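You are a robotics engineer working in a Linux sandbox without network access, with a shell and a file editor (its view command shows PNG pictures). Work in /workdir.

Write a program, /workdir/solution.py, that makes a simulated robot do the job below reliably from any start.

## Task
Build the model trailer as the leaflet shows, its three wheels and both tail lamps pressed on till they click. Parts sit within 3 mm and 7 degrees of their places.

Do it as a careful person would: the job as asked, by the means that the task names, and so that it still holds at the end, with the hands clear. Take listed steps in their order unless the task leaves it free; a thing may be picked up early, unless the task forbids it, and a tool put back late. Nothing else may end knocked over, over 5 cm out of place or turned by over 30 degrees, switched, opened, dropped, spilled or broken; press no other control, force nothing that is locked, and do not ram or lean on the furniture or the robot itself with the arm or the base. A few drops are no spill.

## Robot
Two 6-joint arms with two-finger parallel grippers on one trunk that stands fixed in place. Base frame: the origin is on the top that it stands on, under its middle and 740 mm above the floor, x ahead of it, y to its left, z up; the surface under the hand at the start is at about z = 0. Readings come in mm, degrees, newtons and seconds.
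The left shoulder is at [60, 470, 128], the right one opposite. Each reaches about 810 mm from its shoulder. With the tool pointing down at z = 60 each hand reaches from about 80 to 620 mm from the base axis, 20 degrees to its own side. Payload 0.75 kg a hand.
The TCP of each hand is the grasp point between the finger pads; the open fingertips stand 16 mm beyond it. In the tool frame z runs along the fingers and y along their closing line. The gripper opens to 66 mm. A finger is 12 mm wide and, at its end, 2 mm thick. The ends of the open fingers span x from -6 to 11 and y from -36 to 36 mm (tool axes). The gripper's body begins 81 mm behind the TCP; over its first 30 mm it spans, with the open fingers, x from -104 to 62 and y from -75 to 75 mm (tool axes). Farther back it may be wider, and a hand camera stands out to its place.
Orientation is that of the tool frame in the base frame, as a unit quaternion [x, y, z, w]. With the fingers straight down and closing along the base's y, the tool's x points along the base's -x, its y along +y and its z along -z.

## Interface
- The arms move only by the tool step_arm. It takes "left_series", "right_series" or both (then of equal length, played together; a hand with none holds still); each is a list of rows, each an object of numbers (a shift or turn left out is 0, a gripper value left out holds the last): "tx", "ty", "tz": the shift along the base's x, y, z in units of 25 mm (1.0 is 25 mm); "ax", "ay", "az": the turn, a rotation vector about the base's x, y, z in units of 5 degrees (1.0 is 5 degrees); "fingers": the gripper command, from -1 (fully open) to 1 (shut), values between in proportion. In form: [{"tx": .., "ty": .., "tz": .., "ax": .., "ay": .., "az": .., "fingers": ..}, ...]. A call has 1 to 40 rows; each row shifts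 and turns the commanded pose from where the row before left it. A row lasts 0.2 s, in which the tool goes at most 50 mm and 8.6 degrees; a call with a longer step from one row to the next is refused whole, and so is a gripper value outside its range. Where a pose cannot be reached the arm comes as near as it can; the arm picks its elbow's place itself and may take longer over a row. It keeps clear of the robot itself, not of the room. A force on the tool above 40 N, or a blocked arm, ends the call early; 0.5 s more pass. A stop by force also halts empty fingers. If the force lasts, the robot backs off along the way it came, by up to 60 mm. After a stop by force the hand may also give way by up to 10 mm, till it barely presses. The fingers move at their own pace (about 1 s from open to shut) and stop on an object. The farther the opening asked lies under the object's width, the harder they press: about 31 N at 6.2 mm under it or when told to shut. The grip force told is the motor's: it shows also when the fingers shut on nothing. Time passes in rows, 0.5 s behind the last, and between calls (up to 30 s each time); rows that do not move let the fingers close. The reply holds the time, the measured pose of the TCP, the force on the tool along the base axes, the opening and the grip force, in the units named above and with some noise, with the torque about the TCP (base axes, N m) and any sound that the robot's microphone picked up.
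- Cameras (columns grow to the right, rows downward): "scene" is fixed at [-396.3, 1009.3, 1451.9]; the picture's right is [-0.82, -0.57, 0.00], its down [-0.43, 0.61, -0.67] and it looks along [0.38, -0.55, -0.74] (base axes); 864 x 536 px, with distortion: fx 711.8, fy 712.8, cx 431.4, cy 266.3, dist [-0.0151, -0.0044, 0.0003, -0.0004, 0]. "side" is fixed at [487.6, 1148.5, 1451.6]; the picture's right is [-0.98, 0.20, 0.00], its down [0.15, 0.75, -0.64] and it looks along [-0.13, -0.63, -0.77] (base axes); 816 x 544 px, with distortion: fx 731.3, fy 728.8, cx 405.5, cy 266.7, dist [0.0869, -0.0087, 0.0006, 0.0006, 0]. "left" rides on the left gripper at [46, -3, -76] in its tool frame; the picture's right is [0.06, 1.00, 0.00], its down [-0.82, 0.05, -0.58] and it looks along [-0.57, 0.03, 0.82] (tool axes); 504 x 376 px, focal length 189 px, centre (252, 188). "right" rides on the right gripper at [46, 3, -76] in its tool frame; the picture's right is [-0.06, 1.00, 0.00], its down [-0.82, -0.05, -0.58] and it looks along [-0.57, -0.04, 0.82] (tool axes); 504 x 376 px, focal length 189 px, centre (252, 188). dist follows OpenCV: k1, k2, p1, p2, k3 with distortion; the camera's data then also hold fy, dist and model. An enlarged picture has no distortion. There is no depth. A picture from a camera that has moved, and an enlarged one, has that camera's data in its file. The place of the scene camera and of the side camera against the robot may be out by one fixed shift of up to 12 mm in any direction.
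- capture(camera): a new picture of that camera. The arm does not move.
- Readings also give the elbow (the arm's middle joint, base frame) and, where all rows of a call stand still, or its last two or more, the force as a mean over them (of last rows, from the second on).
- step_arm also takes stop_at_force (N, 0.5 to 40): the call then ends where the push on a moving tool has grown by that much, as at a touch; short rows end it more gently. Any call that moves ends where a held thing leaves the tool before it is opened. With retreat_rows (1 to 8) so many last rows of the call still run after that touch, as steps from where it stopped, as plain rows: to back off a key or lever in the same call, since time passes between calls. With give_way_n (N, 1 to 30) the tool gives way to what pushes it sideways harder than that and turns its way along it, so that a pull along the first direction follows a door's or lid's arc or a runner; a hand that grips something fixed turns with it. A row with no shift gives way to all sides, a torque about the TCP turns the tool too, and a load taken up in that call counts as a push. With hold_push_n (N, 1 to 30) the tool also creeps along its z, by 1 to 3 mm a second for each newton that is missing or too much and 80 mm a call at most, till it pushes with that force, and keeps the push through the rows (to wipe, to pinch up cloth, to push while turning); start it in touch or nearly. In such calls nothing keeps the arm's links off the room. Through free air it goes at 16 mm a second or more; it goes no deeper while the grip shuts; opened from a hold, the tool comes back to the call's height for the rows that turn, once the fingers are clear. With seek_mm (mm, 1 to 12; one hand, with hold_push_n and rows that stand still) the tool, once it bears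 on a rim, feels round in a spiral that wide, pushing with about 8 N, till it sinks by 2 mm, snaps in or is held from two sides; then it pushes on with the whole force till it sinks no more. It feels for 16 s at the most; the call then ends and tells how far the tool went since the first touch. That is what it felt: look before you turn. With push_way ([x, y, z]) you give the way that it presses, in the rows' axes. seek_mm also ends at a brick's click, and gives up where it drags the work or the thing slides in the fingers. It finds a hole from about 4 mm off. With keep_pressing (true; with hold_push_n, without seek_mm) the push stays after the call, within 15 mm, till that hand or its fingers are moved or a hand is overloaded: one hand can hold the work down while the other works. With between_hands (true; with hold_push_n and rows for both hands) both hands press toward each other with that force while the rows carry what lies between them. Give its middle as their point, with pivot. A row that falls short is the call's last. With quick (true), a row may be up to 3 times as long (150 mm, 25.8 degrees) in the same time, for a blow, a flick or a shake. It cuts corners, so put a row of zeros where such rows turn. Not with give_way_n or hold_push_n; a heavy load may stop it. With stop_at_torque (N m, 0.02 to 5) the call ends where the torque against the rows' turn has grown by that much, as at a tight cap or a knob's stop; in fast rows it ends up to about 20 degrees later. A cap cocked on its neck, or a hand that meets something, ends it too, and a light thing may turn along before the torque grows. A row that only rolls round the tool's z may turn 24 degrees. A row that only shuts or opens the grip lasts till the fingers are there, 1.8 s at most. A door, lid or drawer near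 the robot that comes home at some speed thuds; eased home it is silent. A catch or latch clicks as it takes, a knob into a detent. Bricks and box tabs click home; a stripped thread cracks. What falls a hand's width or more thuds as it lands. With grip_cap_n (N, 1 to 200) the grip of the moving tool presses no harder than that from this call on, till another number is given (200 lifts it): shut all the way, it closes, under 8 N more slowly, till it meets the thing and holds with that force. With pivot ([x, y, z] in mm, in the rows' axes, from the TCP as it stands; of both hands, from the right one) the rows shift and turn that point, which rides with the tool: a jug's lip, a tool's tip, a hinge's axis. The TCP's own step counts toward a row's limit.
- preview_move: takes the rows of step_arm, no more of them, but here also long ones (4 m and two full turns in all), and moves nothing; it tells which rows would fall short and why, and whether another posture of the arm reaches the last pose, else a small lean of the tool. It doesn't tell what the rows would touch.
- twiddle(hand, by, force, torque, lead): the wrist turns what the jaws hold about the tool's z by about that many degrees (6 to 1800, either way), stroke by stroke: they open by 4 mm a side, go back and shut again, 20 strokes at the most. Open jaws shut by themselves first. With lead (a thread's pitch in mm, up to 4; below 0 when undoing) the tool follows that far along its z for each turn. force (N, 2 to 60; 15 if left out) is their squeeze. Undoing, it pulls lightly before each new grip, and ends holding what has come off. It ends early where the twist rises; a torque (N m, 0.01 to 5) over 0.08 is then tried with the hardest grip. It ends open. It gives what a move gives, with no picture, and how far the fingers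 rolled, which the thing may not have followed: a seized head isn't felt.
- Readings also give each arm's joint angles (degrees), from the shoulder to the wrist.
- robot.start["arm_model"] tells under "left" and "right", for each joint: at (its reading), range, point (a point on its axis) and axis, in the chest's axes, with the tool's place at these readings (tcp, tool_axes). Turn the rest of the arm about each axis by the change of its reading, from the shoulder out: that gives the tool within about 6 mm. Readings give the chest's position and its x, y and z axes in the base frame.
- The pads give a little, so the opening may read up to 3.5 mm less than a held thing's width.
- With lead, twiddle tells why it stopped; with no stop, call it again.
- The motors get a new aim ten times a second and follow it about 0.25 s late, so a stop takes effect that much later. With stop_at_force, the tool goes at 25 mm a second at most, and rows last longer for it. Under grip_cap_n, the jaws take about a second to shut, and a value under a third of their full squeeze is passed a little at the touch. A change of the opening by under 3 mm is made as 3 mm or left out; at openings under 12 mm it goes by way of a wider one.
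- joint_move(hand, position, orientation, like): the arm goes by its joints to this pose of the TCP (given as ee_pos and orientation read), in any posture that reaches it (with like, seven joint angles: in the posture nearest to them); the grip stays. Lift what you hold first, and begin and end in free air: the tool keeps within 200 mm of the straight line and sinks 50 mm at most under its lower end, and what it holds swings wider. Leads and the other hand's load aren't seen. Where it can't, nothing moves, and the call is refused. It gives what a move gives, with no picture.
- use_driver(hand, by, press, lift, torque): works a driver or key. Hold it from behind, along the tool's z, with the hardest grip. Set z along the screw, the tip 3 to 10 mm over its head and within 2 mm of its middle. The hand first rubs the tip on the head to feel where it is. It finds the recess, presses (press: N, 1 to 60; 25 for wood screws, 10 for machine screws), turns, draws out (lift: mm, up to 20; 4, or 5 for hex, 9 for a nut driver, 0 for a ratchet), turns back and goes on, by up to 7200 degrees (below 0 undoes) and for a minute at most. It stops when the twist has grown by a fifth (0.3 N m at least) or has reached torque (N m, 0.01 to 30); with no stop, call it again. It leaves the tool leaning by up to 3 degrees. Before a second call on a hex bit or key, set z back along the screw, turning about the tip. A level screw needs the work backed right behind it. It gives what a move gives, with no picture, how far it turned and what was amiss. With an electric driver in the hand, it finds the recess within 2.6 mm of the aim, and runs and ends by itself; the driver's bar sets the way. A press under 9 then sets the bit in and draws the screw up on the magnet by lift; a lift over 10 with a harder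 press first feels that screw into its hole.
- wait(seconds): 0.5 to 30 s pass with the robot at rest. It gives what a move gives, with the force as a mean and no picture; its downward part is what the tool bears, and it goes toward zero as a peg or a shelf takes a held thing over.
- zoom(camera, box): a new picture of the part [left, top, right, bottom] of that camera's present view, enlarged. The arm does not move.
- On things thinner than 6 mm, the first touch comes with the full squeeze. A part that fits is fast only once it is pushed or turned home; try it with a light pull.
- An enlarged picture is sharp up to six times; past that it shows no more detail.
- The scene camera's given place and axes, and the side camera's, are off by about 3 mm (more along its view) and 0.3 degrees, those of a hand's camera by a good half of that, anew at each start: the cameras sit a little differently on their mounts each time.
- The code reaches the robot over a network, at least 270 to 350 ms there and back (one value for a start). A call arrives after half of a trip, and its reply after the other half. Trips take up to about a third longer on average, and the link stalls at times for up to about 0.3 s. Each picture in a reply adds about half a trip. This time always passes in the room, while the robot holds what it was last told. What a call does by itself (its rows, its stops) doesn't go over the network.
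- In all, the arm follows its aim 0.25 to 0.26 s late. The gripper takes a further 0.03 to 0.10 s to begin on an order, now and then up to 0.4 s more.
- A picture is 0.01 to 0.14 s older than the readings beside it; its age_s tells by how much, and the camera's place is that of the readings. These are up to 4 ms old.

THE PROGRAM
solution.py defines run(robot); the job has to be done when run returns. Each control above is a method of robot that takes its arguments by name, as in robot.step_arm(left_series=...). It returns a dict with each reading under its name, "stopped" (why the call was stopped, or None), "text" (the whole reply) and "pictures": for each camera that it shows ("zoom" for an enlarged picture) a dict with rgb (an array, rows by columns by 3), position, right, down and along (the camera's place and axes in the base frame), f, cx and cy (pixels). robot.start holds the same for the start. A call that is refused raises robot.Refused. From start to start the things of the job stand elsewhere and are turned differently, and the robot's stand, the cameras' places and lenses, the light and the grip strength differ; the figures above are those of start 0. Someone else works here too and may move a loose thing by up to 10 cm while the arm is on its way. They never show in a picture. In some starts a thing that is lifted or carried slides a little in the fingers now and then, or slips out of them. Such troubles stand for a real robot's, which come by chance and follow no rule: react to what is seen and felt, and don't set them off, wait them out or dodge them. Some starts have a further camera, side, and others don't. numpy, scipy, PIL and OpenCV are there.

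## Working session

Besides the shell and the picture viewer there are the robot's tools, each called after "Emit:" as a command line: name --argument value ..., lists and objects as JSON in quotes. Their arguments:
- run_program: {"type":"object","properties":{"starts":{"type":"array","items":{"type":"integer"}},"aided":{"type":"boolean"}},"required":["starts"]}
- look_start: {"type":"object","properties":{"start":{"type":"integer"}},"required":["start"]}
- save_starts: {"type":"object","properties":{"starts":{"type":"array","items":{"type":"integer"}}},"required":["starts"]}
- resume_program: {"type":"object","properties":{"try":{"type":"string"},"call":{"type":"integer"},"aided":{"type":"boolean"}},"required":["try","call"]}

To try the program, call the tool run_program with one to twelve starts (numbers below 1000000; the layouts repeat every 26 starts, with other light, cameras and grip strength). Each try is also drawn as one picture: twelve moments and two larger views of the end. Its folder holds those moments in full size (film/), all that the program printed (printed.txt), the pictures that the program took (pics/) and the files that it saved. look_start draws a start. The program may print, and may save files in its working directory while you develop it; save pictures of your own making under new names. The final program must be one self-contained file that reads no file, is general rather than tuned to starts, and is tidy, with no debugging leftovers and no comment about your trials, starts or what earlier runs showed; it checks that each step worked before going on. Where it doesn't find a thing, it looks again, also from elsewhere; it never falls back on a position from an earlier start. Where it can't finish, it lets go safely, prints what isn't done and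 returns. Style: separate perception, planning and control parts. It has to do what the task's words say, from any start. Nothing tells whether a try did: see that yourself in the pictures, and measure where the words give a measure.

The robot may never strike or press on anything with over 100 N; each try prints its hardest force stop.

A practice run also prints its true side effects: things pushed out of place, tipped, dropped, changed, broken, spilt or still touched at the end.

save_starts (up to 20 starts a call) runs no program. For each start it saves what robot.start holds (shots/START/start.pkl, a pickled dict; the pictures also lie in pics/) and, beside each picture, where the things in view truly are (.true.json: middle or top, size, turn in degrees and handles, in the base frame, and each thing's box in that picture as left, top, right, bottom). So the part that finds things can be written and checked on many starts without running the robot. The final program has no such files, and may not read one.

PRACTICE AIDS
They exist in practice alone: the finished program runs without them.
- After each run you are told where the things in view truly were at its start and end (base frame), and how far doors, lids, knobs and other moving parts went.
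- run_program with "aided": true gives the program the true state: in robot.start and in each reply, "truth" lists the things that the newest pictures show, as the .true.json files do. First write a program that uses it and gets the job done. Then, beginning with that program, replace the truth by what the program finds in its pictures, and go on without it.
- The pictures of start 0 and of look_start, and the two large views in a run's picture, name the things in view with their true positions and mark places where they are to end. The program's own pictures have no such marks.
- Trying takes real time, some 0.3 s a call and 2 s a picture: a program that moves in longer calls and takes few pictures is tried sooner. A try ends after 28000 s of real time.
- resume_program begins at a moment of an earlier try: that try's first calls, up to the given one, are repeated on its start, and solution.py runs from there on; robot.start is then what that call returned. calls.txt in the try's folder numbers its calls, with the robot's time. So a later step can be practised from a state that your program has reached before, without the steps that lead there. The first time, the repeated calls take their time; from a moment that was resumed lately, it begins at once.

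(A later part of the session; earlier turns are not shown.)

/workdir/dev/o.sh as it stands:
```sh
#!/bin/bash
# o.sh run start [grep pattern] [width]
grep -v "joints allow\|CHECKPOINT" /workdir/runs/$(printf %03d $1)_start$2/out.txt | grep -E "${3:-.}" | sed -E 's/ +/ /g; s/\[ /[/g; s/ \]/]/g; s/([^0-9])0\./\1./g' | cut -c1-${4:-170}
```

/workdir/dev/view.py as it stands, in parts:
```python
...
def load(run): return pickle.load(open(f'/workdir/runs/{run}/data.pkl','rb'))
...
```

```bash
cd /workdir; cat src/50_handling.py
```

```text
# =============================================================================
# Control: the moves of the hands
# =============================================================================

WORK_SPOT = np.array([290., 0., DECK])
# Views of the chassis (bearing, slant, distance, roll) that work all joints of an arm.
CALIBRATION_VIEWS = [(0, 42, 370, 0), (0, 25, 250, 0), (0, 15, 250, 90), (0, 5, 250, 155),
                     (35, 45, 290, 0), (0, 52, 270, 0), (-35, 45, 290, 0), (0, 15, 250, -90)]
# Views of the table (radius and azimuth from the shoulder, slant), the likeliest first.
SURVEY_VIEWS = [(190, 48, 0), (310, 35, 10), (210, -10, 0), (390, 25, 36), (420, 22, 12), (400, 58, 20),
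                (320, 80, 25), (500, 30, 30), (500, 70, 30), (450, 0, 30), (200, 30, 20)]


def go(arm, goal, gap=None, floor=115.):
    path = route(arm, goal, floor, [arm.held.points] if arm.held else [])
    if min(hands_apart(arm.calibration.tool(q), arm.other.tool) for q in path) < min(2, hands_apart(arm.tool, arm.other.tool) - 5):
        raise Trouble("the other hand is in the way")
    arm.follow(path, gap)


def park(arm):
    goal = shift(300, 400 * arm.side, 220) @ DOWN
    if norm(difference(arm.tool, goal)) > 20:
        go(arm, goal)


def watch(arm, point, *coming):
    """Lets an empty hand look at a point, out of the way of the other hand and of the poses that it will come to."""
    goal = lookout(arm, point, [arm.other.tool, *coming])
    if norm(difference(arm.tool, goal)) > 8:
        go(arm, goal, OPEN, 100)


def measure_fingers(arm):
    views = []
    for gap in (20., OPEN):
        arm.grip(gap)
        views.append((look(arm, apply(arm.tool, finger_points(OPEN, (0, 10)))), gap))
    return arm.calibration.fit_fingers(views)


def sight_chassis(scene, arm):
    """Fits of the chassis from the calibration views of one arm."""
    sightings = []
    loose = certainty(20, 5)
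    for bearing, slant, distance, roll in CALIBRATION_VIEWS:
        middle = WORK_SPOT if scene.chassis is None else apply(scene.chassis, (-30, 0, DECK))
        goal = within_reach(arm, viewpoint(arm, middle, bearing * arm.side, slant, distance, roll * arm.side))
        if leeway(arm.shoulder, arm.joints(goal)) < 0 or elbow_room(arm, goal) < 25:
            continue
        go(arm, goal, OPEN)
        if scene.chassis is None:
            view = look(arm, middle + grid(220, 110))
            fit = search_chassis(scene.trailer, view, middle, 160, range(0, 360, 4), loose)
        else:
            view = look(arm, scene.chassis_points(), 5)
            fit = fit_shape(scene.trailer, scene.chassis, [view], loose, 6)
            if fit.support < 0.75:
                centre = apply(scene.chassis, CHASSIS_MIDDLE)
                fit = search_chassis(scene.trailer, view, centre, 130, yaw_of(scene.chassis) + np.arange(-60, 61, 3), loose)
        fit = fit_shape(scene.trailer, fit.T, [view], loose, 1.5)
        trace("sight", arm.name, fit.support, fit.count, view=view, items=[(scene.trailer, fit.T)])
        if fit.support > 0.72 and fit.count > 100:
            sightings.append((arm.calibration, arm.q, view, fit))
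            scene.chassis = calibrate(sightings, level(fit.T))[0]
    if sightings:
        arm.cast = complex(np.mean([view.grey() for _, _, view, _ in sightings]))
    return sightings


def calibrate_arms(scene):
    """Learns the errors of both arms from views of their own fingers and of the chassis."""
    sightings = []
    for arm in scene.arms:
        park(arm.other)
        park(arm)
        if not measure_fingers(arm):
            watch(arm, WORK_SPOT)
            measure_fingers(arm)
        trace("fingers", arm.calibration.camera_shift)
        seen = sight_chassis(scene, arm)
        if len(seen) < 3:
            raise Trouble("the chassis was not seen")
        sightings += seen
    scene.chassis, misfits = calibrate(sightings, scene.chassis)
    trace("calibrated", misfits.round(), scene.chassis[:2, 3], yaw_of(scene.chassis))
    if (misfits > 8).sum() > 1:
        raise Trouble("the views of the chassis do not agree")


def find_stand(scene):
    arm = scene.rig.right
    park(arm.other)
    go(arm, viewpoint(arm, (500, -10, 0), 0, 42, 340, offset=15), OPEN)
    stand = stand_foot(look(arm, lattice((430, 620), (-110, 90), (0,)))) - 5
    scene.rig.room, scene.work_pose = room_shape(stand), work_pose(stand)


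def overlook(arm, target, slant):
    """Brings the hand to where it looks down on a target, if it can."""
    if norm(arm.other.tool[:2, 3] - target[:2]) < 350:
        park(arm.other)
    goal = vantage(arm, target, slant, 330)
    if goal is not None:
        go(arm, goal, OPEN)
    return goal is not None


def survey(scene, kinds=KINDS):
    """Looks over the table with both hands, first where parts were lost, till none of these kinds is missing."""
    def missing():
        return [kind for kind in kinds if missing_parts(scene)[kind]]

    views = [(arm, place * (1, 1, 0), slant, True) for place in scene.last_places[::-1] for slant in (5, 35)
             for arm in sorted(scene.arms, key=lambda a: norm(a.shoulder - place))]
    views += [(arm, apply(shift(*arm.shoulder[:2]) @ rot_z(-azimuth * arm.side), radius * X), slant, False)
              for radius, azimuth, slant in SURVEY_VIEWS for arm in scene.arms[::-1]]
    for arm, target, slant, lost_there in views:
        if missing() and overlook(arm, target, slant):
            around = apply(pose(arm.tool[:3, :3], target), lattice((-110, 110), (-200, 200), (0,)))
            scene.spot(arm, around, missing_parts(scene))
            for kind in missing() if lost_there else ():
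                scene.spot_fallen(arm, kind, target)
    if not missing():
        scene.last_places = []


def carry_chassis(scene, arm, poses):
    """Takes the gripped chassis through these poses and down onto the table, as far as it gets."""
    hold, width = inv(scene.chassis) @ arm.tool, arm.gap
    try:
        arm.line(poses[0] @ hold, step=3)
        arm.follow([arm.joints(T @ hold) for T in poses[1:]])
        scene.chassis = level(poses[-1])
    except Trouble:
        scene.chassis = level(arm.tool @ inv(hold))
    trace("carried", arm.gap, arm.force)
    if abs(arm.gap - width) < 3:
        arm.line(level(scene.chassis, -1) @ hold, step=2)


def bring_chassis(scene, goal):
    """Lifts the chassis a little and sets it down at this pose."""
    for _ in range(4):
        off = difference(scene.chassis, goal)
        if norm(off[:2]) < 10 and abs(off[5]) < 5:
            return
        found = plan_chassis_move(scene, goal)
        if not found:
            return
        arm, grasp, poses = found
        trace("bring", arm.name, grasp.width, grasp.T[:3, 2], len(poses), poses[-1][:3, 3], yaw_of(poses[-1]))
        park(arm.other)
        planned = scene.chassis
        go(arm, planned @ grasp.T @ shift(z=-60), OPEN)
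        arm.renew_aim()
        seen = scene.track_chassis(arm)
        if norm(difference(planned, scene.chassis)) > 8:
            continue
        arm.grip(pick_opening(grasp))
        arm.line(seen @ grasp.T @ shift(z=-15))
        arm.line(shift(z=-1) @ seen @ grasp.T, step=4)
        arm.grip(0)
        trace("gripped chassis", arm.gap, difference(seen @ grasp.T, arm.tool))
        if abs(arm.gap - grasp.width + 1) < 3:
            carry_chassis(scene, arm, poses)
        arm.grip(pick_opening(grasp))
        arm.line(arm.tool @ shift(z=-60))
        arm.grip(OPEN)
        scene.track_chassis(arm)


def close_on(arm, part, grasp):
    """Brings the open fingers round a part and shuts them."""
    goal = part.T @ grasp.T
    arm.line(goal @ shift(z=-22), goal, step=5)
    miss = difference(arm.tool, goal)
    if 1 < norm(miss[:3]) < 9:
        arm.inch(arm.tool[:3, 3], miss)
    if norm(miss[:3]) < 9:
        arm.grip(0)
    trace("gripped", arm.gap, grasp.width, "miss", miss[:3], difference(arm.tool, goal)[:3])
    if not -4 < arm.gap - grasp.width < 1.5:
        arm.stops.append(goal)
        raise Trouble(f"the grip missed the {part.kind.name}")
    arm.held = Part(part.kind, grasp.centred(inv(arm.tool) @ part.T), grasp)


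def pick(scene, plan):
    part, arm, grasp = plan.part, plan.arm, plan.grasp

    def refit(*earlier):
        view = scene.refit(arm, part, earlier)
        moved = norm(difference(plan.source @ grasp.T, part.T @ grasp.T))
        if moved > 18 or moved > 6 and way_to_pick(scene, arm, part, grasp)[0] < -2:
            raise Trouble(f"the {part.kind.name} lies otherwise than it seemed")
        return view

    part.T = plan.source
    go(arm, side_view(scene, arm, part, grasp), OPEN)
    aside = refit()
    arm.line(part.T @ grasp.T @ shift(z=-40), gap=pick_opening(grasp))
    arm.renew_aim()
    refit(aside)
    close_on(arm, part, grasp)
    scene.loose.remove(part)
    arm.line(shift(z=25) @ arm.tool, step=5)


def hand_over(scene, plan):
    """Holds a part out to the other hand, which takes it."""
    giver, taker, grasp, kind = plan.arm, plan.sequel.arm, plan.sequel.grasp, plan.part.kind
    park(taker)
    go(giver, plan.target @ inv(giver.held.T))
    T = kind.nearest(giver.tool @ giver.held.T, plan.sequel.source)
    go(taker, shift(z=-40) @ T @ grasp.T @ shift(z=-90), OPEN)
    T = scene.locate(taker, kind, T, certainty(8, 4), grid(8, 8, (X, Y, Z)))
    taker.grip(pick_opening(grasp))
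    before = T @ grasp.T @ shift(z=-40)
    taker.line(before)
    try:
        close_on(taker, Part(kind, scene.locate(taker, kind, T, certainty(2, 1))), grasp)
    except Trouble:
        taker.grip(pick_opening(grasp))
        taker.line(before)
        raise
    let_go(giver)
    park(giver)


def held_pose(arm, chassis):
    """The held part's pose in the chassis frame."""
    return inv(chassis) @ arm.tool @ arm.held.T


def seat_pose(arm, seat, chassis, out):
    """The tool's pose at which its part is so far out of its seat."""
    return chassis @ seat.nearest(held_pose(arm, chassis)) @ shift(z=out) @ inv(arm.held.T)


def nose_of(arm):
    """The pose of the held part's leading end."""
    return arm.tool @ arm.held.T @ shift(z=arm.held.kind.nose[0, 2])


def miss_of(arm, seat, chassis):
    """The step across a seat that takes the held part's nose to its mouth, and the gap along it."""
    axis, nose = (chassis @ seat.T)[:3, 2], nose_of(arm)
    miss = difference(nose, seat_pose(arm, seat, chassis, seat.depth) @ inv(arm.tool) @ nose)
    gap = -miss[:3] @ axis
    return miss + np.pad(gap * axis, (0, 3)), gap


def approach(scene, arm, seat, chassis):
    """Brings the held part onto the axis of its seat, and along that to just before the mouth."""
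    if way_to_seat(scene, arm, seat) is None:
        raise Trouble(f"the {seat.name} has slid in the fingers")
    gap = 7 if seat.sideways else max(7, miss_of(arm, seat, chassis)[1] - 3)
    chassis = shift(z=1.5 * seat.sideways) @ chassis
    arm.line(*(within_reach(arm, seat_pose(arm, seat, chassis, seat.depth + out)) for out in (gap, 7, 2.5)), step=3)


def line_up(scene, arm, seat):
    """Centres the held part on the mouth of its seat; gives the chassis."""
    for count in range(4):
        chassis = scene.gauge(arm, seat)
        axis, (miss, gap) = (chassis @ seat.T)[:3, 2], miss_of(arm, seat, chassis)
        error = norm(miss[:3]) + abs(miss[3:] @ axis) * RAD * seat.kind.radius
        trace("align", miss, "gap", gap, "error", error)
        if gap > 11 or error > 8 and count:
            raise Trouble(f"something keeps the {seat.name} from its place")
        if error > 5 or norm(miss[3:]) > min(5, 2.5 / seat.kind.radius / RAD):
            approach(scene, arm, seat, chassis)
        elif error < 0.7 + 0.2 * count or count == 3:
            break
        else:
            arm.inch(nose_of(arm)[:3, 3], 0.85 * (miss + np.pad((np.clip(gap, 1, 4) - gap) * axis, (0, 3))))
    return chassis


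def wiggle(arm, seat, chassis, travel, width, drift=0., rows=24):
    """Steps into a seat that circle ever wider, and at last close in again. An arm that bears down
    on something creeps outward, so they drift toward the shoulder. At a seat in the side they swing
    level and drift downward instead, which keeps the chassis from sliding away."""
    mouth, share = chassis @ seat.T, np.linspace(0, 1, rows + 1)
    size, phase = np.interp(share, (0, 0.1, 0.8, 1), (0, 0.5, 1, 0)), np.arange(rows + 1) * 2 * np.pi / 5
    twist = 0 if seat.kind.round else min(2, 0.6 * width / seat.kind.radius / RAD)
    path = np.stack([width * size * np.cos(phase), width * size * np.sin(phase) * (not seat.sideways), -travel * share,
                     0 * size, 0 * size, twist * size * np.sin(0.7 * phase)], 1) @ np.kron(np.eye(2), mouth[:3, :3].T)
    path[:, :3] += np.outer(drift * share, -2 * Z if seat.sideways else unit((arm.shoulder - mouth[:3, 3]) * (1, 1, 0)))
    return np.diff(path, axis=0)


def enter(scene, arm, seat):
    """Lines the held part up with the mouth of its seat and wiggles it in a little way; gives the chassis."""
    chassis = scene.gauge(arm, seat)
    for width in (1.2, 1.5, 1.8):
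        approach(scene, arm, seat, chassis)
        chassis = line_up(scene, arm, seat)
        for again in range(3):
            miss, gap = miss_of(arm, seat, chassis)
            if not again:
                miss[:3] -= gap * (chassis @ seat.T)[:3, 2]
            elif norm(miss[3:]) > (3.3 if seat.sideways else 6):
                break
            travel, drift = (min(seat.depth, 7), 0.7) if not again else (4, 0.5) if seat.sideways else (1.5, 0)
            arm.inch(nose_of(arm)[:3, 3], miss / 2, miss / 2, *wiggle(arm, seat, chassis, travel, width, drift))
            chassis = scene.gauge(arm, seat)
            trace("ENTER", seat.name, round(10 * width - 12) + again, "sunk", -miss_of(arm, seat, chassis)[1], scene.note[2])
            if seat.has_entered(held_pose(arm, chassis)):
                return chassis
        arm.relax()
    arm.line(seat_pose(arm, seat, chassis, seat.depth + 7), step=3)
    raise Trouble(f"the {seat.name} would not go in")


def slide_home(scene, arm, seat, chassis):
    """Pushes the part that has entered its seat down till it sits or clicks; gives the chassis."""
    clicks = arm.rig.clicks
    arm.line(seat_pose(arm, seat, chassis, 0), step=3)
    for force in (10, 18, 26, 33) if seat.click else (2, 5):
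        arm.play(arm.pushing(seat_pose(arm, seat, chassis, 0), np.outer((0.5, 0.7, 0.85, 1, 1), -force * Z)))
        trace("push", force, arm.force, arm.gap)
        chassis = scene.gauge(arm, seat, entered=not seat.click)
        if arm.rig.clicks > clicks if seat.click else seat.offset(held_pose(arm, chassis))[2] < 1:
            break
    arm.relax()
    if not seat.has_entered(held_pose(arm, chassis)) and arm.rig.clicks == clicks:
        raise Trouble(f"the {seat.name} has missed its seat")
    return chassis


def let_go(arm):
    """Opens the fingers a little, draws them off and opens them wide."""
    gap = drop_opening(arm.held.grasp) if arm.held else arm.gap + 5
    arm.held = None
    arm.grip(gap)
    arm.line(within_reach(arm, arm.tool @ shift(z=-42)), step=5)
    arm.grip(OPEN)


def set_down(scene, arm, target):
    """Sets the held part on the table at this pose."""
    goal = target @ inv(arm.held.T)
    park(arm.other)
    go(arm, shift(z=25) @ goal)
    arm.line(shift(z=-1.5) @ goal, step=3)
    scene.loose.append(Part(arm.held.kind, target))
    let_go(arm)


def hover(scene, arm, seat):
    """Carries the held part to above its seat, even if the chassis is moved meanwhile."""
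    held = arm.held
    for _ in range(3):
        planned, target = scene.chassis, way_to_seat(scene, arm, seat)
        if target is None:
            break
        mouth = target @ shift(z=seat.depth + 7 - seat.short)
        lift = np.clip(TRAILER_TOP + 7 - apply(mouth, held.kind.points)[:, 2].min(), 10, 55)
        above, seated = within_reach(arm, shift(z=lift) @ mouth @ inv(held.T)), target @ inv(held.T)
        sight = target[:3, 3] + 15 * Z, above, seated, seated @ shift(z=-42)
        if arm.tool[1, 3] * arm.side > -40:
            watch(arm.other, *sight)
        else:
            park(arm.other)
        go(arm, above)
        watch(arm.other, *sight)
        arm.renew_aim()
        arm.outlook, arm.other.outlook = np.eye(4), scene.track_chassis(arm.other) @ inv(scene.chassis)
        if norm(difference(planned, scene.chassis)) < 8:
            return
    raise Trouble(f"the hand cannot bring the {seat.name} to its place")


def check_click(scene, arm, seat, heard=False):
    """Inspects a part that was pressed. A click may go unheard, and two may sound as one, so the depth counts too."""
    scene.inspect(arm, seat)
    if heard or seat.offset(scene.mounted[seat])[2] < seat.click:
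        scene.clicked.add(seat)


def put_on(scene, arm, seat):
    hover(scene, arm, seat)
    clicks = arm.rig.clicks
    chassis = enter(scene, arm, seat)
    if seat.sideways:
        arm.inch(nose_of(arm)[:3, 3], *wiggle(arm, seat, chassis, seat.offset(held_pose(arm, chassis))[2] - 2, 0.5, rows=8))
    else:
        chassis = slide_home(scene, arm, seat, chassis)
    scene.mount(seat, held_pose(arm, chassis))
    let_go(arm)
    if seat.click and not seat.sideways:
        check_click(scene, arm, seat, arm.rig.clicks > clicks)
    else:
        scene.inspect(arm, seat)


def watch_with_both(scene, point):
    for arm in scene.arms:
        watch(arm, point)
    for arm in scene.arms:
        arm.outlook = scene.track_chassis(arm) @ inv(scene.chassis)


def review(scene):
    """Looks the trailer over from both sides, in case a part has been knocked off."""
    watch_with_both(scene, apply(scene.chassis, (-25, 0, DECK)))
    for seat in scene.doubtful_seats():
        with contextlib.suppress(Trouble):
            scene.inspect(scene.rig.left, seat)


def press_down(scene, seat):
    """Presses on the top of a part with shut fingertips."""
    top = scene.mounted[seat] @ shift(z=seat.kind.points[:, 2].max())
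    ways = [(ease(arm, T, (4, 6), scene.obstacles(T[:3, 3]), 0, []), arm, inv(scene.chassis) @ T)
            for arm in scene.arms for yaw in range(0, 360, 90)
            for T in [scene.chassis @ shift(*top[:3, 3]) @ rot_z(yaw) @ DOWN @ shift(-PINCH[0], 0, -TIP - 5)]]
    _, arm, above = max(ways, key=lambda way: way[0])
    watch(arm.other, apply(scene.chassis, top[:3, 3]), scene.chassis @ above, shift(z=40) @ scene.chassis @ above)
    go(arm, shift(z=40) @ scene.chassis @ above, OPEN)
    arm.renew_aim()
    planned, chassis = scene.chassis, scene.track_chassis(arm)
    if norm(difference(planned, chassis)) > 15:
        raise Trouble("the chassis was moved")
    arm.grip(30 if seat.kind is WHEEL else 4)
    arm.line(shift(z=10) @ chassis @ above, chassis @ above, step=5)
    clicks = arm.rig.clicks
    for force in (12, 20, 28):
        arm.play(arm.pushing(shift(z=-6) @ chassis @ above, np.outer((0.3, 0.5, 0.7, 0.85, 1, 1), -force * Z)))
        trace("press", force, arm.force, difference(chassis @ above, arm.tool), view=look(arm.other, apply(arm.tool, PINCH), 30))
        if arm.rig.clicks > clicks:
            break
    arm.relax()
    arm.line(shift(z=40) @ chassis @ above, step=5)
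    arm.grip(OPEN)
    check_click(scene, arm, seat, arm.rig.clicks > clicks)
    if seat not in scene.clicked:
        raise Trouble(f"the {seat.name} did not click")


def thumb_pose(point, way, slant):
    """The tool pose whose fingertips touch a point, leaning so far toward a level way."""
    return shift(*point) @ rot_z(np.arctan2(way[1], way[0]) / RAD) @ rot_y(-slant) @ DOWN @ shift(2, 0, -TIP)


def press_wheels(scene):
    """Presses the two side wheels on between the hands."""
    rig = scene.rig
    seats, goals, ways = {}, {}, {}
    for arm in scene.arms:
        seat = seats[arm] = max(LEAFLET[0], key=lambda s: (scene.chassis @ s.T)[1, 3] * arm.side)
        wheel = scene.chassis @ scene.mounted[seat]
        ways[arm] = -(scene.chassis @ seat.T)[:3, 2]
        go(arm, thumb_pose(apply(wheel, 25 * Z), ways[arm], 32), 34)
        arm.renew_aim()
    for arm in scene.arms:
        wheel = scene.locate(arm, WHEEL, scene.chassis @ scene.mounted[seats[arm]], certainty(3, 0.5))
        goals[arm] = thumb_pose(apply(wheel, 10 * Z), ways[arm], 32)
        arm.line(shift(*-2 * ways[arm]) @ goals[arm], step=3)
    last, clicks = 0, rig.clicks
    for force in (8, 16, 21, 25, 29, 34):
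        rig.step({arm: arm.rows(arm.pushing(goals[arm], np.outer(np.linspace(last, force, 6)[1:], ways[arm] - 0.06 * Z)))
                  for arm in scene.arms})
        last = force
        trace("squeeze", force, *[x for arm in scene.arms for x in (arm.force, difference(goals[arm], arm.tool)[:3])], rig.clicks)
        if rig.clicks - clicks >= (2 if force < 29 else 1):
            break
    rig.step({arm: arm.rows(arm.pushing(goals[arm], np.outer(np.linspace(last, -3, 6)[1:], ways[arm]))) for arm in scene.arms})
    for arm in scene.arms:
        arm.line(shift(*-25 * ways[arm]) @ goals[arm], step=5)
    watch_with_both(scene, apply(scene.chassis, DECK * Z))
    for arm in scene.arms:
        check_click(scene, arm, seats[arm], rig.clicks - clicks > 1)
    if not scene.clicked.issuperset(seats.values()):
        raise Trouble("a side wheel did not click")
```

```bash
cd /workdir; for s in 139; do grep -n "push\|ENTER.*lamp\|inspect.*lamp\|heard\|TROUBLE\|stereo.*lamp\|=== plan tail" runs/028_start$s/out.txt | sed -n 1,75p | cut -c1-190; done
```

```text
111:#212 380s TROUBLE the left wheel would not go in
165:#355 614s TEXT None heard: snap
167:#356 615s TEXT None heard: snap
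192:#409 698s push 2 [-2.2  4.1  4.5] 22.80
213:#467 781s push 2 [-2.5  6.2  2.9] 22.80
218:#480 792s === plan tail lamp left tail lamp right 37.69 18 [-0.13  0.   -0.99] [ 82.  40.  60.  -4.  78. -93.]
229:#507 849s ENTER left tail lamp 0 sunk 7.15 [-0.    0.43 -0.02]
230:#509 855s push 10 [-0.9 -5.6  8.7] 17.20
232:#514 859s push 18 [-1.2 -1.  13.9] 17.20
234:#519 864s push 26 [ 0.7  7.7 22.3] 17.20
236:#524 868s push 33 [-0.8  4.  28.7] 17.20
238:#537 879s inspect left tail lamp 0.87 off [-0.04  0.06  0.03  0.01 -0.01  0.11] 0.89 [-0.09  0.14 -0.07  0.34  0.23  0.86] [0.94 0.93] [ov144]
239:#537 879s === plan tail lamp None right 36.92 18 [-0.13  0.   -0.99] [ 69.  18. 108.   5.  60.  10.]
241:#539 892s TROUBLE the tail lamp lies otherwise than it seemed
243:#551 919s TROUBLE no grasp takes the right tail lamp to its place
247:#561 936s === plan tail lamp None right 36.91 18 [-0.13  0.   -0.99] [ 69.  18. 107.   5.  61.  10.]
249:#563 944s TROUBLE the tail lamp lies otherwise than it seemed
251:#574 966s === plan tail lamp None right 35.42 18 [ 0.26  0.   -0.97] [ 68.  22. 102.   6.  69.   9.]
255:#588 1003s === plan tail lamp right tail lamp right 37.36 18 [-0.26  0.   -0.97] [ 84.  25.  86. -13.  67.  93.]
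268:#619 1052s ENTER right tail lamp 0 sunk 6.52 [-0.55 -0.28  0.04]
269:#621 1058s push 10 [-0.4  4.6 10.5] 17.20
271:#626 1062s push 18 [ 0.4  3.6 15. ] 17.20
273:#631 1066s push 26 [ 0.7  3.8 22.3] 17.20
275:#636 1071s push 33 [ 0.7  5.1 29.5] 17.20
277:#649 1082s inspect right tail lamp 0.96 off [ 0.05  0.04  0.03 -0.04 -0.08  0.1 ] 0.96 [ 0.09 -0.02  0.03 -0.37 -0.51  0.46] [0.93 0.89] [ov165]
305:#695 1152s push 2 [ 3.5 11.1  9.3] 42.80
330:#756 1236s push 2 [4.7 7.2 7.1] 12.80
353:#818 1321s push 2 [-2.4 -3.1  4.3] 27.90
372:#871 1402s push 2 [1.2 2.5 5.2] 18.00
389:#913 1474s push 10 [-0.4  0.4  9.3] 50.20
391:#918 1479s push 18 [ 6.1 -4.6 15.8] 50.20
393:#923 1483s TEXT None heard: snap
394:#923 1483s push 26 [ 5.5 -4.1 23. ] 50.20
413:#971 1555s push 2 [-0.1 -0.1  5.1] 2.70
428:#1014 1626s push 2 [-0.6  0.5  4.5] 2.70
461:#1065 1701s push 2 [ 1.9 -3.7  6.9] 2.70
476:#1106 1761s push 2 [ 0.7 -5.5  6.5] 2.70
517:#1171 1845s push 2 [1.2 2.5 5.6] 8.80
553:#1221 1920s push 2 [-2.6 -7.8  0. ] 48.80
```

```bash
cd /workdir; cat src/40_control.py
```

```text
# =============================================================================
# Control: moving soft arms with friction to where they should be
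# =============================================================================

OPEN = 66.
SOFTNESS = np.array([0.3, 0.17, 0.15, 0.8, 0.7, 2.])
FRICTION = np.array([0.28, 0.27, 0.33, 0.15, 0.12, 0.42])
FRICTION_PER_LOAD = 0.07
SURE_FRICTION = np.array([0.8, 0.85, 0.8, 0.5, 0.35, 0.6])
FINE = np.array([False, True, False, True, True, True])


def finger_order(gap):
    return float(np.clip(1 - 2 * gap / OPEN, -1, 1))


class Rig:
    """The link to the robot; every reply brings both arms up to date."""

    def __init__(self, robot):
        self.robot = robot
        self.left, self.right = self.arms = Arm(self, "left", 1), Arm(self, "right", -1)
        self.left.other, self.right.other = self.right, self.left
        self.clicks, self.room = 0, room_shape(450)
        for arm in self.arms:
            arm.relax()

    def call(self, tool, **arguments):
        try:
            reply = getattr(self.robot, tool)(**arguments)
        except self.robot.Refused as refusal:
            raise Trouble(f"{tool} was refused: {refusal}") from refusal
        if "left_ee_pos" in reply:
            for arm in self.arms:
                arm.note(reply)
        self.clicks += sum(str(reply.get("heard")).count(sound) for sound in ("snap", "click"))
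        return reply

    def step(self, rows):
        """Plays the rows of one arm, or as many of both."""
        reply = self.call("step_arm", **{f"{arm.name}_series": [row for row, _ in rows[arm]] for arm in rows})
        for arm in rows:
            arm.aim = rows[arm][-1][1]
        if reply["stopped"] or "out of reach" in reply["text"]:
            for arm in rows:
                arm.stops.append(arm.tool)
                arm.aim = arm.command(arm.q, 0)
                arm.relax()
            raise Trouble(f"the robot stopped: {reply['stopped'] or 'out of reach'}")


class Arm:
    """One arm. q holds the joint angles as read and aim those last commanded; poses are true ones,
    as far as the calibration knows the errors of the readings."""

    def __init__(self, rig, name, side):
        self.rig, self.name, self.side = rig, name, side
        self.other, self.held, self.stops = None, None, []
        self.shoulder = np.array([60., 470. * side, 128.])
        self.note(rig.robot.start)
        self.aim = self.command(self.q, 0)
        self.lens = View(rig.robot.start["pictures"][name])
        self.cast, self.outlook = self.lens.grey(), np.eye(4)
        self.calibration = Calibration(self.shoulder, inv(chain(self.shoulder, self.q)[0]) @ self.lens.given)

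    def note(self, reply):
        def reading(what):
            return np.array(reply[f"{self.name}_{what}"], float)

        read = pose(Rotation.from_quat(reading("orientation")).as_matrix(), reading("ee_pos"))
        self.q = joints_for(self.shoulder, read)
        self.gap = float(reading("finger_gap"))
        self.force = reading("contact_force")

    @property
    def tool(self):
        return self.calibration.tool(self.q)

    def joints(self, T):
        return self.calibration.joints(T)

    def command(self, q, way, force=np.zeros(3)):
        """The aim that brings the joints to q when they move this way (-1 to 1 each)."""
        weight, push = joint_loads(self.shoulder, q, force)
        band = FRICTION + FRICTION_PER_LOAD * np.abs(weight - push)
        return q + SOFTNESS * (push - weight) + way * band

    def order_for(self, T):
        """The pose that the robot is told for the tool to be at T."""
        return chain(self.shoulder, self.command(self.joints(T), 0))[0]

    def rows(self, aims):
        """The rows of step_arm that take the aim through these joint angles, each with where it ends."""
        rows = []
        last, before = self.aim, chain(self.shoulder, self.aim)[0]
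        for aim in aims:
            step = difference(before, chain(self.shoulder, aim)[0])
            count = int(max(norm(step[:3]) / 45, norm(step[3:]) / 8)) + 1
            for q in np.linspace(last, aim, count + 1)[1:]:
                after = chain(self.shoulder, q)[0]
                step = np.round(difference(before, after) / np.repeat([25, 5], 3), 6)
                rows.append((dict(zip(("tx", "ty", "tz", "ax", "ay", "az"), step.tolist())), q))
                before = after
            last = aim
        return rows

    def play(self, aims, gap=None):
        rows = self.rows(aims)
        if gap is not None:
            rows[0][0]["fingers"] = finger_order(gap)
        for k in range(0, len(rows), 40):
            self.rig.step({self: rows[k:k + 40]})

    def follow(self, path, gap=None, rest=1):
        """Moves through a list of joint angles, and rests there for some rows."""
        ways = np.clip(np.diff([self.q] + list(path), axis=0) / 0.02, -1, 1)
        aims = [self.command(q, way) for q, way in zip(path, ways)]
        self.way = ways[-1]
        self.play(aims + aims[-1:] * rest, gap)

    def line(self, *goals, step=10., gap=None):
        """Moves the tool straight from pose to pose, by so many mm a row."""
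        path = []
        for start, goal in zip((self.tool, *goals), goals):
            way = difference(start, goal)
            count = int(max(norm(way[:3]) / step, norm(way[3:]) / 6)) + 1
            shares = [min(0.5 / count, 1.5 / (norm(way) + 1e-6))] + list(np.arange(1, count + 1) / count)
            path += [self.joints(nudged(start, way * share)) for share in shares]
        self.follow(path, gap)

    def inch(self, point, *steps):
        """Nudges a point of the tool by small steps, one after the other. The base and the elbow,
        whose steps are coarse, are left stuck in their friction."""
        _, places, axes = chain(self.shoulder, self.q + self.calibration.errors[Calibration.JOINTS])
        slopes = np.hstack([np.cross(axes, point - places) * RAD, 0.2 * axes])[FINE].T
        band = self.command(self.q, 1) - self.command(self.q, 0)
        aims = [self.aim]
        for step in steps:
            change = np.zeros(6)
            change[FINE] = np.linalg.lstsq(slopes, step * np.repeat([1, 0.2], 3), rcond=None)[0]
            way = np.clip(self.way + change / (0.15 * band + 0.03), -1, 1) * FINE
            aims.append(aims[-1] + change + band * (way - self.way) * np.where(FINE, SURE_FRICTION, 1))
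            self.way = way
        self.play(aims[1:] + aims[-1:])

    def pushing(self, goal, forces):
        """The aims that press toward a pose with each of these forces."""
        q = self.joints(goal)
        self.way = np.clip((self.joints(shift(*unit(forces[-1])) @ goal) - q) / 0.03, -1, 1)
        return [self.command(q, self.way, force) for force in forces]

    def renew_aim(self):
        """Tells the robot the aim outright, since the one that it sums up from rows drifts."""
        T = chain(self.shoulder, self.aim)[0]
        with contextlib.suppress(Trouble):
            self.rig.call("joint_move", hand=self.name, position=T[:3, 3].tolist(),
                          orientation=Rotation.from_matrix(T[:3, :3]).as_quat().tolist())

    def relax(self):
        """Sets the aim so that the arm stays where it is and presses on nothing."""
        self.way = np.zeros(6)
        aim = self.command(self.q, self.way)
        if not np.allclose(aim, self.aim):
            self.play([(aim + self.aim) / 2, aim])
        self.renew_aim()

    def grip(self, gap):
        self.rig.step({self: [({"fingers": finger_order(gap)}, self.aim)]})
```

```bash
cd /workdir; sed -n '228,238p;267,277p' runs/028_start139/out.txt | cut -c1-200; echo; grep -n -A10 "ENTER.*lamp" runs/028_start133/out.txt | cut -c1-200 | head -30
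```

```text
#507 849s gauge 0.87 off [-0.06 -0.07  1.35  0.99 -0.98 -0.72] inhand [ 0.23  0.02  0.09 -0.11  1.22  0.72] [0.95 0.95] moved [-0.    0.43 -0.02] cams [ 0.81 -0.97  0.28  0.06] [ov139]
#507 849s ENTER left tail lamp 0 sunk 7.15 [-0.    0.43 -0.02]
#509 855s push 10 [-0.9 -5.6  8.7] 17.20
#513 855s gauge 0.87 off [-0.33 -0.11  1.22 -0.41  1.44 -0.15] inhand [ 0.29 -0.02 -0.07  0.07  1.25 -0.07] [0.94 0.96] moved [-0.41  0.26 -0.  ] cams [ 1.26 -1.56  0.68 -0.02] [ov140]
#514 859s push 18 [-1.2 -1.  13.9] 17.20
#518 859s gauge 0.79 off [ 0.6  -0.    1.08 -0.37 -4.31 -0.44] inhand [-0.62  0.04 -0.9  -0.01 -4.79 -0.05] [0.94 0.95] moved [0.35 0.25 0.02] cams [ 1.22 -1.71  1.72  0.12] [ov141]
#519 864s push 26 [ 0.7  7.7 22.3] 17.20
#523 864s gauge 0.82 off [ 0.69 -0.02  0.3  -0.23 -2.77 -0.02] inhand [-0.7  -0.1   0.44  0.01 -2.83 -0.04] [0.95 0.96] moved [0.03 0.09 0.05] cams [ 0.72 -1.9   0.77 -0.09] [ov142]
#524 868s push 33 [-0.8  4.  28.7] 17.20
#528 868s gauge 0.75 off [-0.18 -0.03  0.06 -0.31  1.51  0.01] inhand [ 0.38  0.01  0.13  0.11  1.34 -0.26] [0.95 0.97] moved [-0.35 -0.38 -0.07] cams [ 1.35 -1.12  0.01  0.09] [ov143]
#537 879s inspect left tail lamp 0.87 off [-0.04  0.06  0.03  0.01 -0.01  0.11] 0.89 [-0.09  0.14 -0.07  0.34  0.23  0.86] [0.94 0.93] [ov144]
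#619 1052s gauge 0.93 off [-0.03 -0.11  1.98  0.92  0.02 -0.28] inhand [ 0.01 -0.06 -0.13  0.1  -0.36  0.21] [0.93 0.87] moved [-0.55 -0.28  0.04] cams [ 0.37 -0.43 -0.34  0.03] [ov160]
#619 1052s ENTER right tail lamp 0 sunk 6.52 [-0.55 -0.28  0.04]
#621 1058s push 10 [-0.4  4.6 10.5] 17.20
#625 1058s gauge 0.93 off [-0.09 -0.05  1.05 -0.03 -0.57  0.04] inhand [ 0.03  0.04  0.14  0.06  0.62 -0.1 ] [0.93 0.85] moved [0.75 0.3  0.05] cams [-0.43 -0.29 -0.82 -0.04] [ov161]
#626 1062s push 18 [ 0.4  3.6 15. ] 17.20
#630 1062s gauge 0.76 off [-0.21  0.07 -0.31  0.01 -0.08 -0.11] inhand [-0.21 -0.01  0.47  0.1   0.14 -0.08] [0.93 0.84] moved [0.02 0.17 0.02] cams [ 0.11 -0.67  0.23 -0.07] [ov162]
#631 1066s push 26 [ 0.7  3.8 22.3] 17.20
#635 1066s gauge 0.94 off [ 0.06  0.04 -0.26 -0.02  0.18 -0.01] inhand [ 0.14  0.05 -0.31 -0.08 -0.08 -0.2 ] [0.93 0.83] moved [-0.2   0.03  0.02] cams [-0.3  -0.75 -0.43 -0.09] [ov163]
#636 1071s push 33 [ 0.7  5.1 29.5] 17.20
#640 1071s gauge 0.93 off [ 0.1   0.04  0.11 -0.06  0.47  0.04] inhand [ 0.06 -0.04 -0.32  0.06 -0.35 -0.  ] [0.92 0.83] moved [-0.39 -0.4  -0.01] cams [-0.03 -0.23 -0.52 -0.01] [ov164]
#649 1082s inspect right tail lamp 0.96 off [ 0.05  0.04  0.03 -0.04 -0.08  0.1 ] 0.96 [ 0.09 -0.02  0.03 -0.37 -0.51  0.46] [0.93 0.89] [ov165]

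188:#404 661s ENTER left tail lamp 0 sunk 1.91 [-0.08  0.14 -0.01]
189-#409 669s gauge 0.87 off [ 0.46  0.26  1.84  1.43 -1.54 -0.18] inhand [ 0.06  0.01 -0.16 -0.   -0.01  0.06] [0.93 0.87] moved [ 0.31 -0.51  0.02] cams [-0.51  0.66  0.15  0.1 ] [ov122]
190:#409 669s ENTER left tail lamp 1 sunk 6.66 [ 0.31 -0.51  0.02]
191-#411 674s push 10 [-0.4 -2.6  9.7] 17.30
192-#415 674s gauge 0.79 off [ 0.32 -0.28  1.3  -0.47 -0.28  0.14] inhand [ 0.03  0.04  0.04 -0.26  0.56 -0.31] [0.94 0.89] moved [ 0.03  0.21 -0.01] cams [-0.83  0.48 -0.08  0.1 ] [ov123]
193-#416 678s TEXT None heard: snap
194-#416 678s push 18 [ 0.3  3.7 14.5] 17.30
195-#420 678s gauge 0.84 off [ 0.45 -0.01  0.13 -0.36 -0.5  -0.66] inhand [-0.11 -0.05  0.21  0.14  0.45  0.25] [0.94 0.87] moved [-0.04 -0.   -0.  ] cams [-0.8   0.41 -0.07  0.04] [ov124]
196-#429 688s inspect left tail lamp 0.93 off [-0.06 -0.03  0.15 -0.04 -0.05 -0.07] 0.94 [-0.02 -0.03  0.15 -0.13 -0.32 -0.37] [0.94 0.88] [ov125]
197-#429 688s === plan tail lamp None right 37.43 12 [ 0.   -0.38 -0.92] [ 48.  24. 102.  13.  69.  42.]
198-#431 703s refit tail lamp 0.97 [ 0.33  0.65  2.3   8.75 -1.5   0.6 ] bottom 1.28 [ov126]
199-#434 707s refit tail lamp 0.96 [-0.23  0.67 -1.93  0.09  0.26 -0.7 ] bottom -0.68 [ov127]
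200-#436 712s gripped 11.20 12 miss [ 0.68  0.26 -0.67] [1.37 1.26 0.08]
--
216:#480 790s ENTER right tail lamp 0 sunk 6.26 [-0.22 -0.84 -0.14]
217-#482 796s push 10 [-0.6  2.7 12. ] 17.30
218-#486 796s gauge 0.92 off [-0.04 -0.27  1.19 -0.21  0.09 -0.13] inhand [-0.02 -0.01  0.05  0.02  0.08  0.04] [0.93 0.86] moved [ 0.04 -0.01 -0.01] cams [-0.47  0.98  0.02  0.04] [ov136]
219-#487 799s TEXT None heard: snap
220-#487 799s push 18 [-0.3  1.5 16.7] 17.30
221-#491 799s gauge 0.88 off [ 0.23  0.    0.19 -0.08  0.05 -0.21] inhand [-0.   -0.   -0.02  0.06 -0.1  -0.01] [0.93 0.87] moved [0.34 0.29 0.02] cams [-1.12  0.68 -0.04  0.07] [ov137]
222-#500 809s inspect right tail lamp 0.95 off [ 0.05  0.02  0.06 -0.04 -0.09  0.05] 0.95 [ 0.09 -0.02  0.05 -0.3  -0.49  0.22] [0.93 0.87] [ov138]
223-#500 809s DONE left tail lamp True wall 1106 cpu 102 pics 283
224-#500 809s CHECKPOINT left tail lamp
225-#500 809s === plan tool chest tool chest right 38.77 44 [ 0.  0. -1.] [ 71.  38.  63.  -4.  77. -18.]
226-#503 821s refit tool chest 0.85 [-0.35 -0.5   0.23 -0.03  0.06 -0.13] bottom 7.05 [ov139]
```

```bash
cd /workdir; cat dev/f.sh; R=28; . dev/f.sh; f 139 620 637 | cut -c1-200; f 139 508 525 | cut -c1-200
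```

```text
f () 
{ 
    dev/o.sh $R $1 . 200 | awk -F'[# ]' -v a=$2 -v b=$3 '$2>=a && $2<=b' | grep -v "nofind\|survey\|align" | sed -E 's/\[[.0-9]+ [.0-9]+\] moved.*\[ov/[ov/' | cut -c1-140
}
#621 1058s push 10 [-.4 4.6 10.5] 17.20
#625 1058s gauge .93 off [-.09 -.05 1.05 -.03 -.57 .04] inhand [.03 .04 .14 .06 .62 -.1] [ov161]
#626 1062s push 18 [.4 3.6 15.] 17.20
#630 1062s gauge .76 off [-.21 .07 -.31 .01 -.08 -.11] inhand [-.21 -.01 .47 .1 .14 -.08] [ov162]
#631 1066s push 26 [.7 3.8 22.3] 17.20
#635 1066s gauge .94 off [.06 .04 -.26 -.02 .18 -.01] inhand [.14 .05 -.31 -.08 -.08 -.2] [ov163]
#636 1071s push 33 [.7 5.1 29.5] 17.20
#509 855s push 10 [-.9 -5.6 8.7] 17.20
#513 855s gauge .87 off [-.33 -.11 1.22 -.41 1.44 -.15] inhand [.29 -.02 -.07 .07 1.25 -.07] [ov140]
#514 859s push 18 [-1.2 -1. 13.9] 17.20
#518 859s gauge .79 off [.6 -. 1.08 -.37 -4.31 -.44] inhand [-.62 .04 -.9 -.01 -4.79 -.05] [ov141]
#519 864s push 26 [.7 7.7 22.3] 17.20
#523 864s gauge .82 off [.69 -.02 .3 -.23 -2.77 -.02] inhand [-.7 -.1 .44 .01 -2.83 -.04] [ov142]
#524 868s push 33 [-.8 4. 28.7] 17.20
```

```bash
cd /workdir; cat > /tmp/t40.py <<'E'
import pickle,sys,numpy as np
def log(d):
    f=open(d+'/log.pkl','rb'); o=[]
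    while True:
        try:o.append(pickle.load(f))
        except EOFError: return o
for d,a,b in(('runs/028_start139',620,642),('runs/028_start139',508,530),('runs/028_start133',410,422)):
    print(d)
    for n,tool,kw,r in log(d):
        if a<=n<=b: print(n,tool,round(r['time'],1),r['right_ee_pos'],r['right_contact_force'],r.get('heard'))
E
python /tmp/t40.py
```

```text
runs/028_start139
620 step_arm 1055.9 [150.6, -10.1, 67.6] [1.3, 12.6, -1.5] None
621 step_arm 1057.9 [150.9, -9.7, 67.2] [-0.4, 4.6, 10.5] None
626 step_arm 1062.2 [150.9, -10.1, 67.0] [0.4, 3.6, 15.0] None
631 step_arm 1066.5 [150.4, -10.2, 66.0] [0.7, 3.8, 22.3] None
636 step_arm 1070.9 [150.4, -10.2, 65.9] [0.7, 5.1, 29.5] None
641 step_arm 1074.6 [150.4, -10.3, 66.3] [-0.4, -1.4, -1.2] None
642 joint_move 1075.7 [150.4, -10.3, 66.3] [0.0, 4.1, -0.4] None
runs/028_start139
508 step_arm 853.1 [147.7, 63.9, 66.3] [2.3, 17.8, 0.8] None
509 step_arm 854.9 [147.7, 63.8, 65.8] [-0.9, -5.6, 8.7] None
514 step_arm 859.3 [148.0, 63.8, 65.9] [-1.2, -1.0, 13.9] None
519 step_arm 863.5 [146.8, 63.4, 63.3] [0.7, 7.7, 22.3] None
524 step_arm 867.9 [146.5, 63.3, 62.0] [-0.8, 4.0, 28.7] None
529 step_arm 871.7 [146.4, 63.1, 62.4] [0.1, 3.6, 0.8] None
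530 joint_move 872.8 [146.3, 62.9, 62.4] [-1.2, -3.6, -2.7] None
runs/028_start133
410 step_arm 672.1 [148.2, 59.8, 74.0] [1.0, 15.1, 0.6] None
411 step_arm 673.9 [148.1, 59.7, 73.8] [-0.4, -2.6, 9.7] None
416 step_arm 677.6 [147.7, 59.5, 72.9] [0.3, 3.7, 14.5] snap
421 step_arm 680.8 [147.8, 59.4, 72.9] [0.3, 13.0, 1.8] None
422 joint_move 681.8 [147.8, 59.4, 72.9] [-0.3, 2.1, -1.5] None
```

```bash
cd /workdir; R=28; . dev/f.sh; f 131 335 385; echo; f 137 880 935; echo; f 135 305 345
```

```text
#337 586s gauge .87 off [-.34 -.27 8.5 .16 .56 .78] inhand [-.1 -.16 -.01 .04 .79 -.61] [ov98]
#342 594s gauge .86 off [.92 .11 4.87 .6 -4.18 -.24] inhand [-.57 .03 -.35 -.04 -4.46 .19] [ov99]
#342 594s ENTER left tail lamp 0 sunk 3.63 [.1 -.42 .03]
#344 600s push 10 [-.2 -6.8 6.1] 17.20
#348 600s gauge .88 off [1.22 .15 1.05 -.09 -3.29 -.69] inhand [-.81 .01 .09 -.04 -3.4 .21] [ov100]
#349 604s push 18 [.6 4.7 14.7] 17.20
#353 604s gauge .82 off [1.36 .03 .96 -.21 -2.75 -.89] inhand [-.51 -.03 -.14 -.07 -2.76 .13] [ov101]
#354 608s push 26 [-.8 9.2 23.8] 17.20
#358 608s gauge .88 off [1.42 .05 1.26 -.2 -3.43 -.48] inhand [-.2 .01 -.81 -.05 -3.17 -.13] [ov102]
#359 612s TEXT None right hand out of reach, approached as far as the arm can: row 3 (row 3: the arm would meet the robot's body; short by 7
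#360 613s TROUBLE the robot stopped: out of reach
#369 637s track left .91 634 [-.53 -.2 -.32 -.08 .1 .36] [ov103]
#370 641s hold -1.78
#370 641s hold -3.09
#375 655s === plan tail lamp left tail lamp right 36.96 18 [-.26 . -.97] [86. 39. 64. -17. 75. 88.]
#377 663s refit tail lamp .91 [-.83 -.32 .3 -.01 . .67] bottom .29 [ov104]
#380 667s refit tail lamp 1.00 [-.12 . .25 . . -.29] bottom .54 [ov105]
#382 672s gripped 17.20 18 miss [.82 .18 -.19] [.1 .39 .41]
#383 675s hold 14.61

#882 1394s gauge .77 off [-.87 -.51 48.31 -.38 -1.02 -.14] inhand [-.29 -.06 -.13 .41 -1.14 -.04] [ov205]
#882 1394s hold 15.80
#887 1400s gauge .83 off [-1.36 -.03 34.02 -.04 .83 .2] inhand [.18 -.05 -.48 .09 .62 -.1] [ov206]
#892 1403s gauge .83 off [-.68 .03 33.27 -.13 .53 .07] inhand [.1 -.08 .25 .09 -.31 .08] [ov207]
#897 1411s gauge .80 off [.85 .02 27. -.28 1.09 -.08] inhand [-.15 .03 -.29 . .2 -.13] [ov208]
#897 1411s ENTER rear end board 0 sunk 5.00 [-.63 -.37 .31]
#899 1418s push 2 [2.3 -5.5 8.7] 2.90
#903 1418s gauge .75 off [4.91 .32 -4.22 -.06 -8.36 -.75] inhand [-4.24 .3 4.39 -. -8.34 .8] [ov209]
#905 1422s TROUBLE the rear end board has missed its seat
#913 1439s track right .82 370 [. .8 -.15 -.01 -.05 -.19] [ov210]
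#914 1443s hold 15.71
#914 1443s hold 15.71
#918 1453s track right .80 306 [-.74 -.02 -.51 -.03 .1 .18] [ov211]
#922 1453s gauge .79 off [-5.28 -1.01 52.1 -.11 8.02 .82] inhand [4.06 -.25 -3.96 -.15 7.48 -.54] [ov212]
#922 1453s hold 15.80
#927 1459s gauge .84 off [-1.34 -1.35 33.74 -.08 .66 .09] inhand [.19 .03 -.05 -.02 .25 -.2] [ov213]
#932 1462s gauge .82 off [.76 .82 32.73 .47 .29 .] inhand [.01 .01 .03 .02 .09 .03] [ov214]

#306 569s refit tail lamp .97 [-.06 -.15 -.04 -.02 -. .25] bottom 6.01 [ov91]
#309 576s gripped 17.10 18 miss [-.64 .81 .5] [.09 -.9 -.06]
#310 578s hold 14.46
#314 591s track left .82 625 [.8 -.12 .1 .02 -.04 .09] [ov92]
#318 591s gauge .93 off [-1.16 -.53 54.66 -.62 -.36 -.67] inhand [.06 -.38 -.78 -.03 -.47 .55] [ov93]
#318 591s hold 13.18
#323 599s gauge .86 off [.87 .54 10.89 -.09 -3.79 -.4] inhand [-.91 -.19 .27 -.1 -3.76 .29] [ov94]
#328 603s gauge .87 off [-.57 -.13 8.79 -.01 -5.06 -.1] inhand [-.3 .13 -.06 .04 -1.73 .04] [ov95]
#328 603s hold -1.94
#328 603s TROUBLE the left tail lamp has slid in the fingers
#337 629s track left .86 639 [.26 1.21 -.28 -.11 .01 -.02] [ov96]
#338 633s hold -1.94
#338 633s hold -2.93
#343 647s === plan tail lamp left tail lamp right 37.51 18 [-.26 . -.97] [86. 40. 62. -17. 78. 84.]
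#345 656s refit tail lamp .92 [.29 -1.17 .28 -.01 -. 1.34] bottom .27 [ov97]
```

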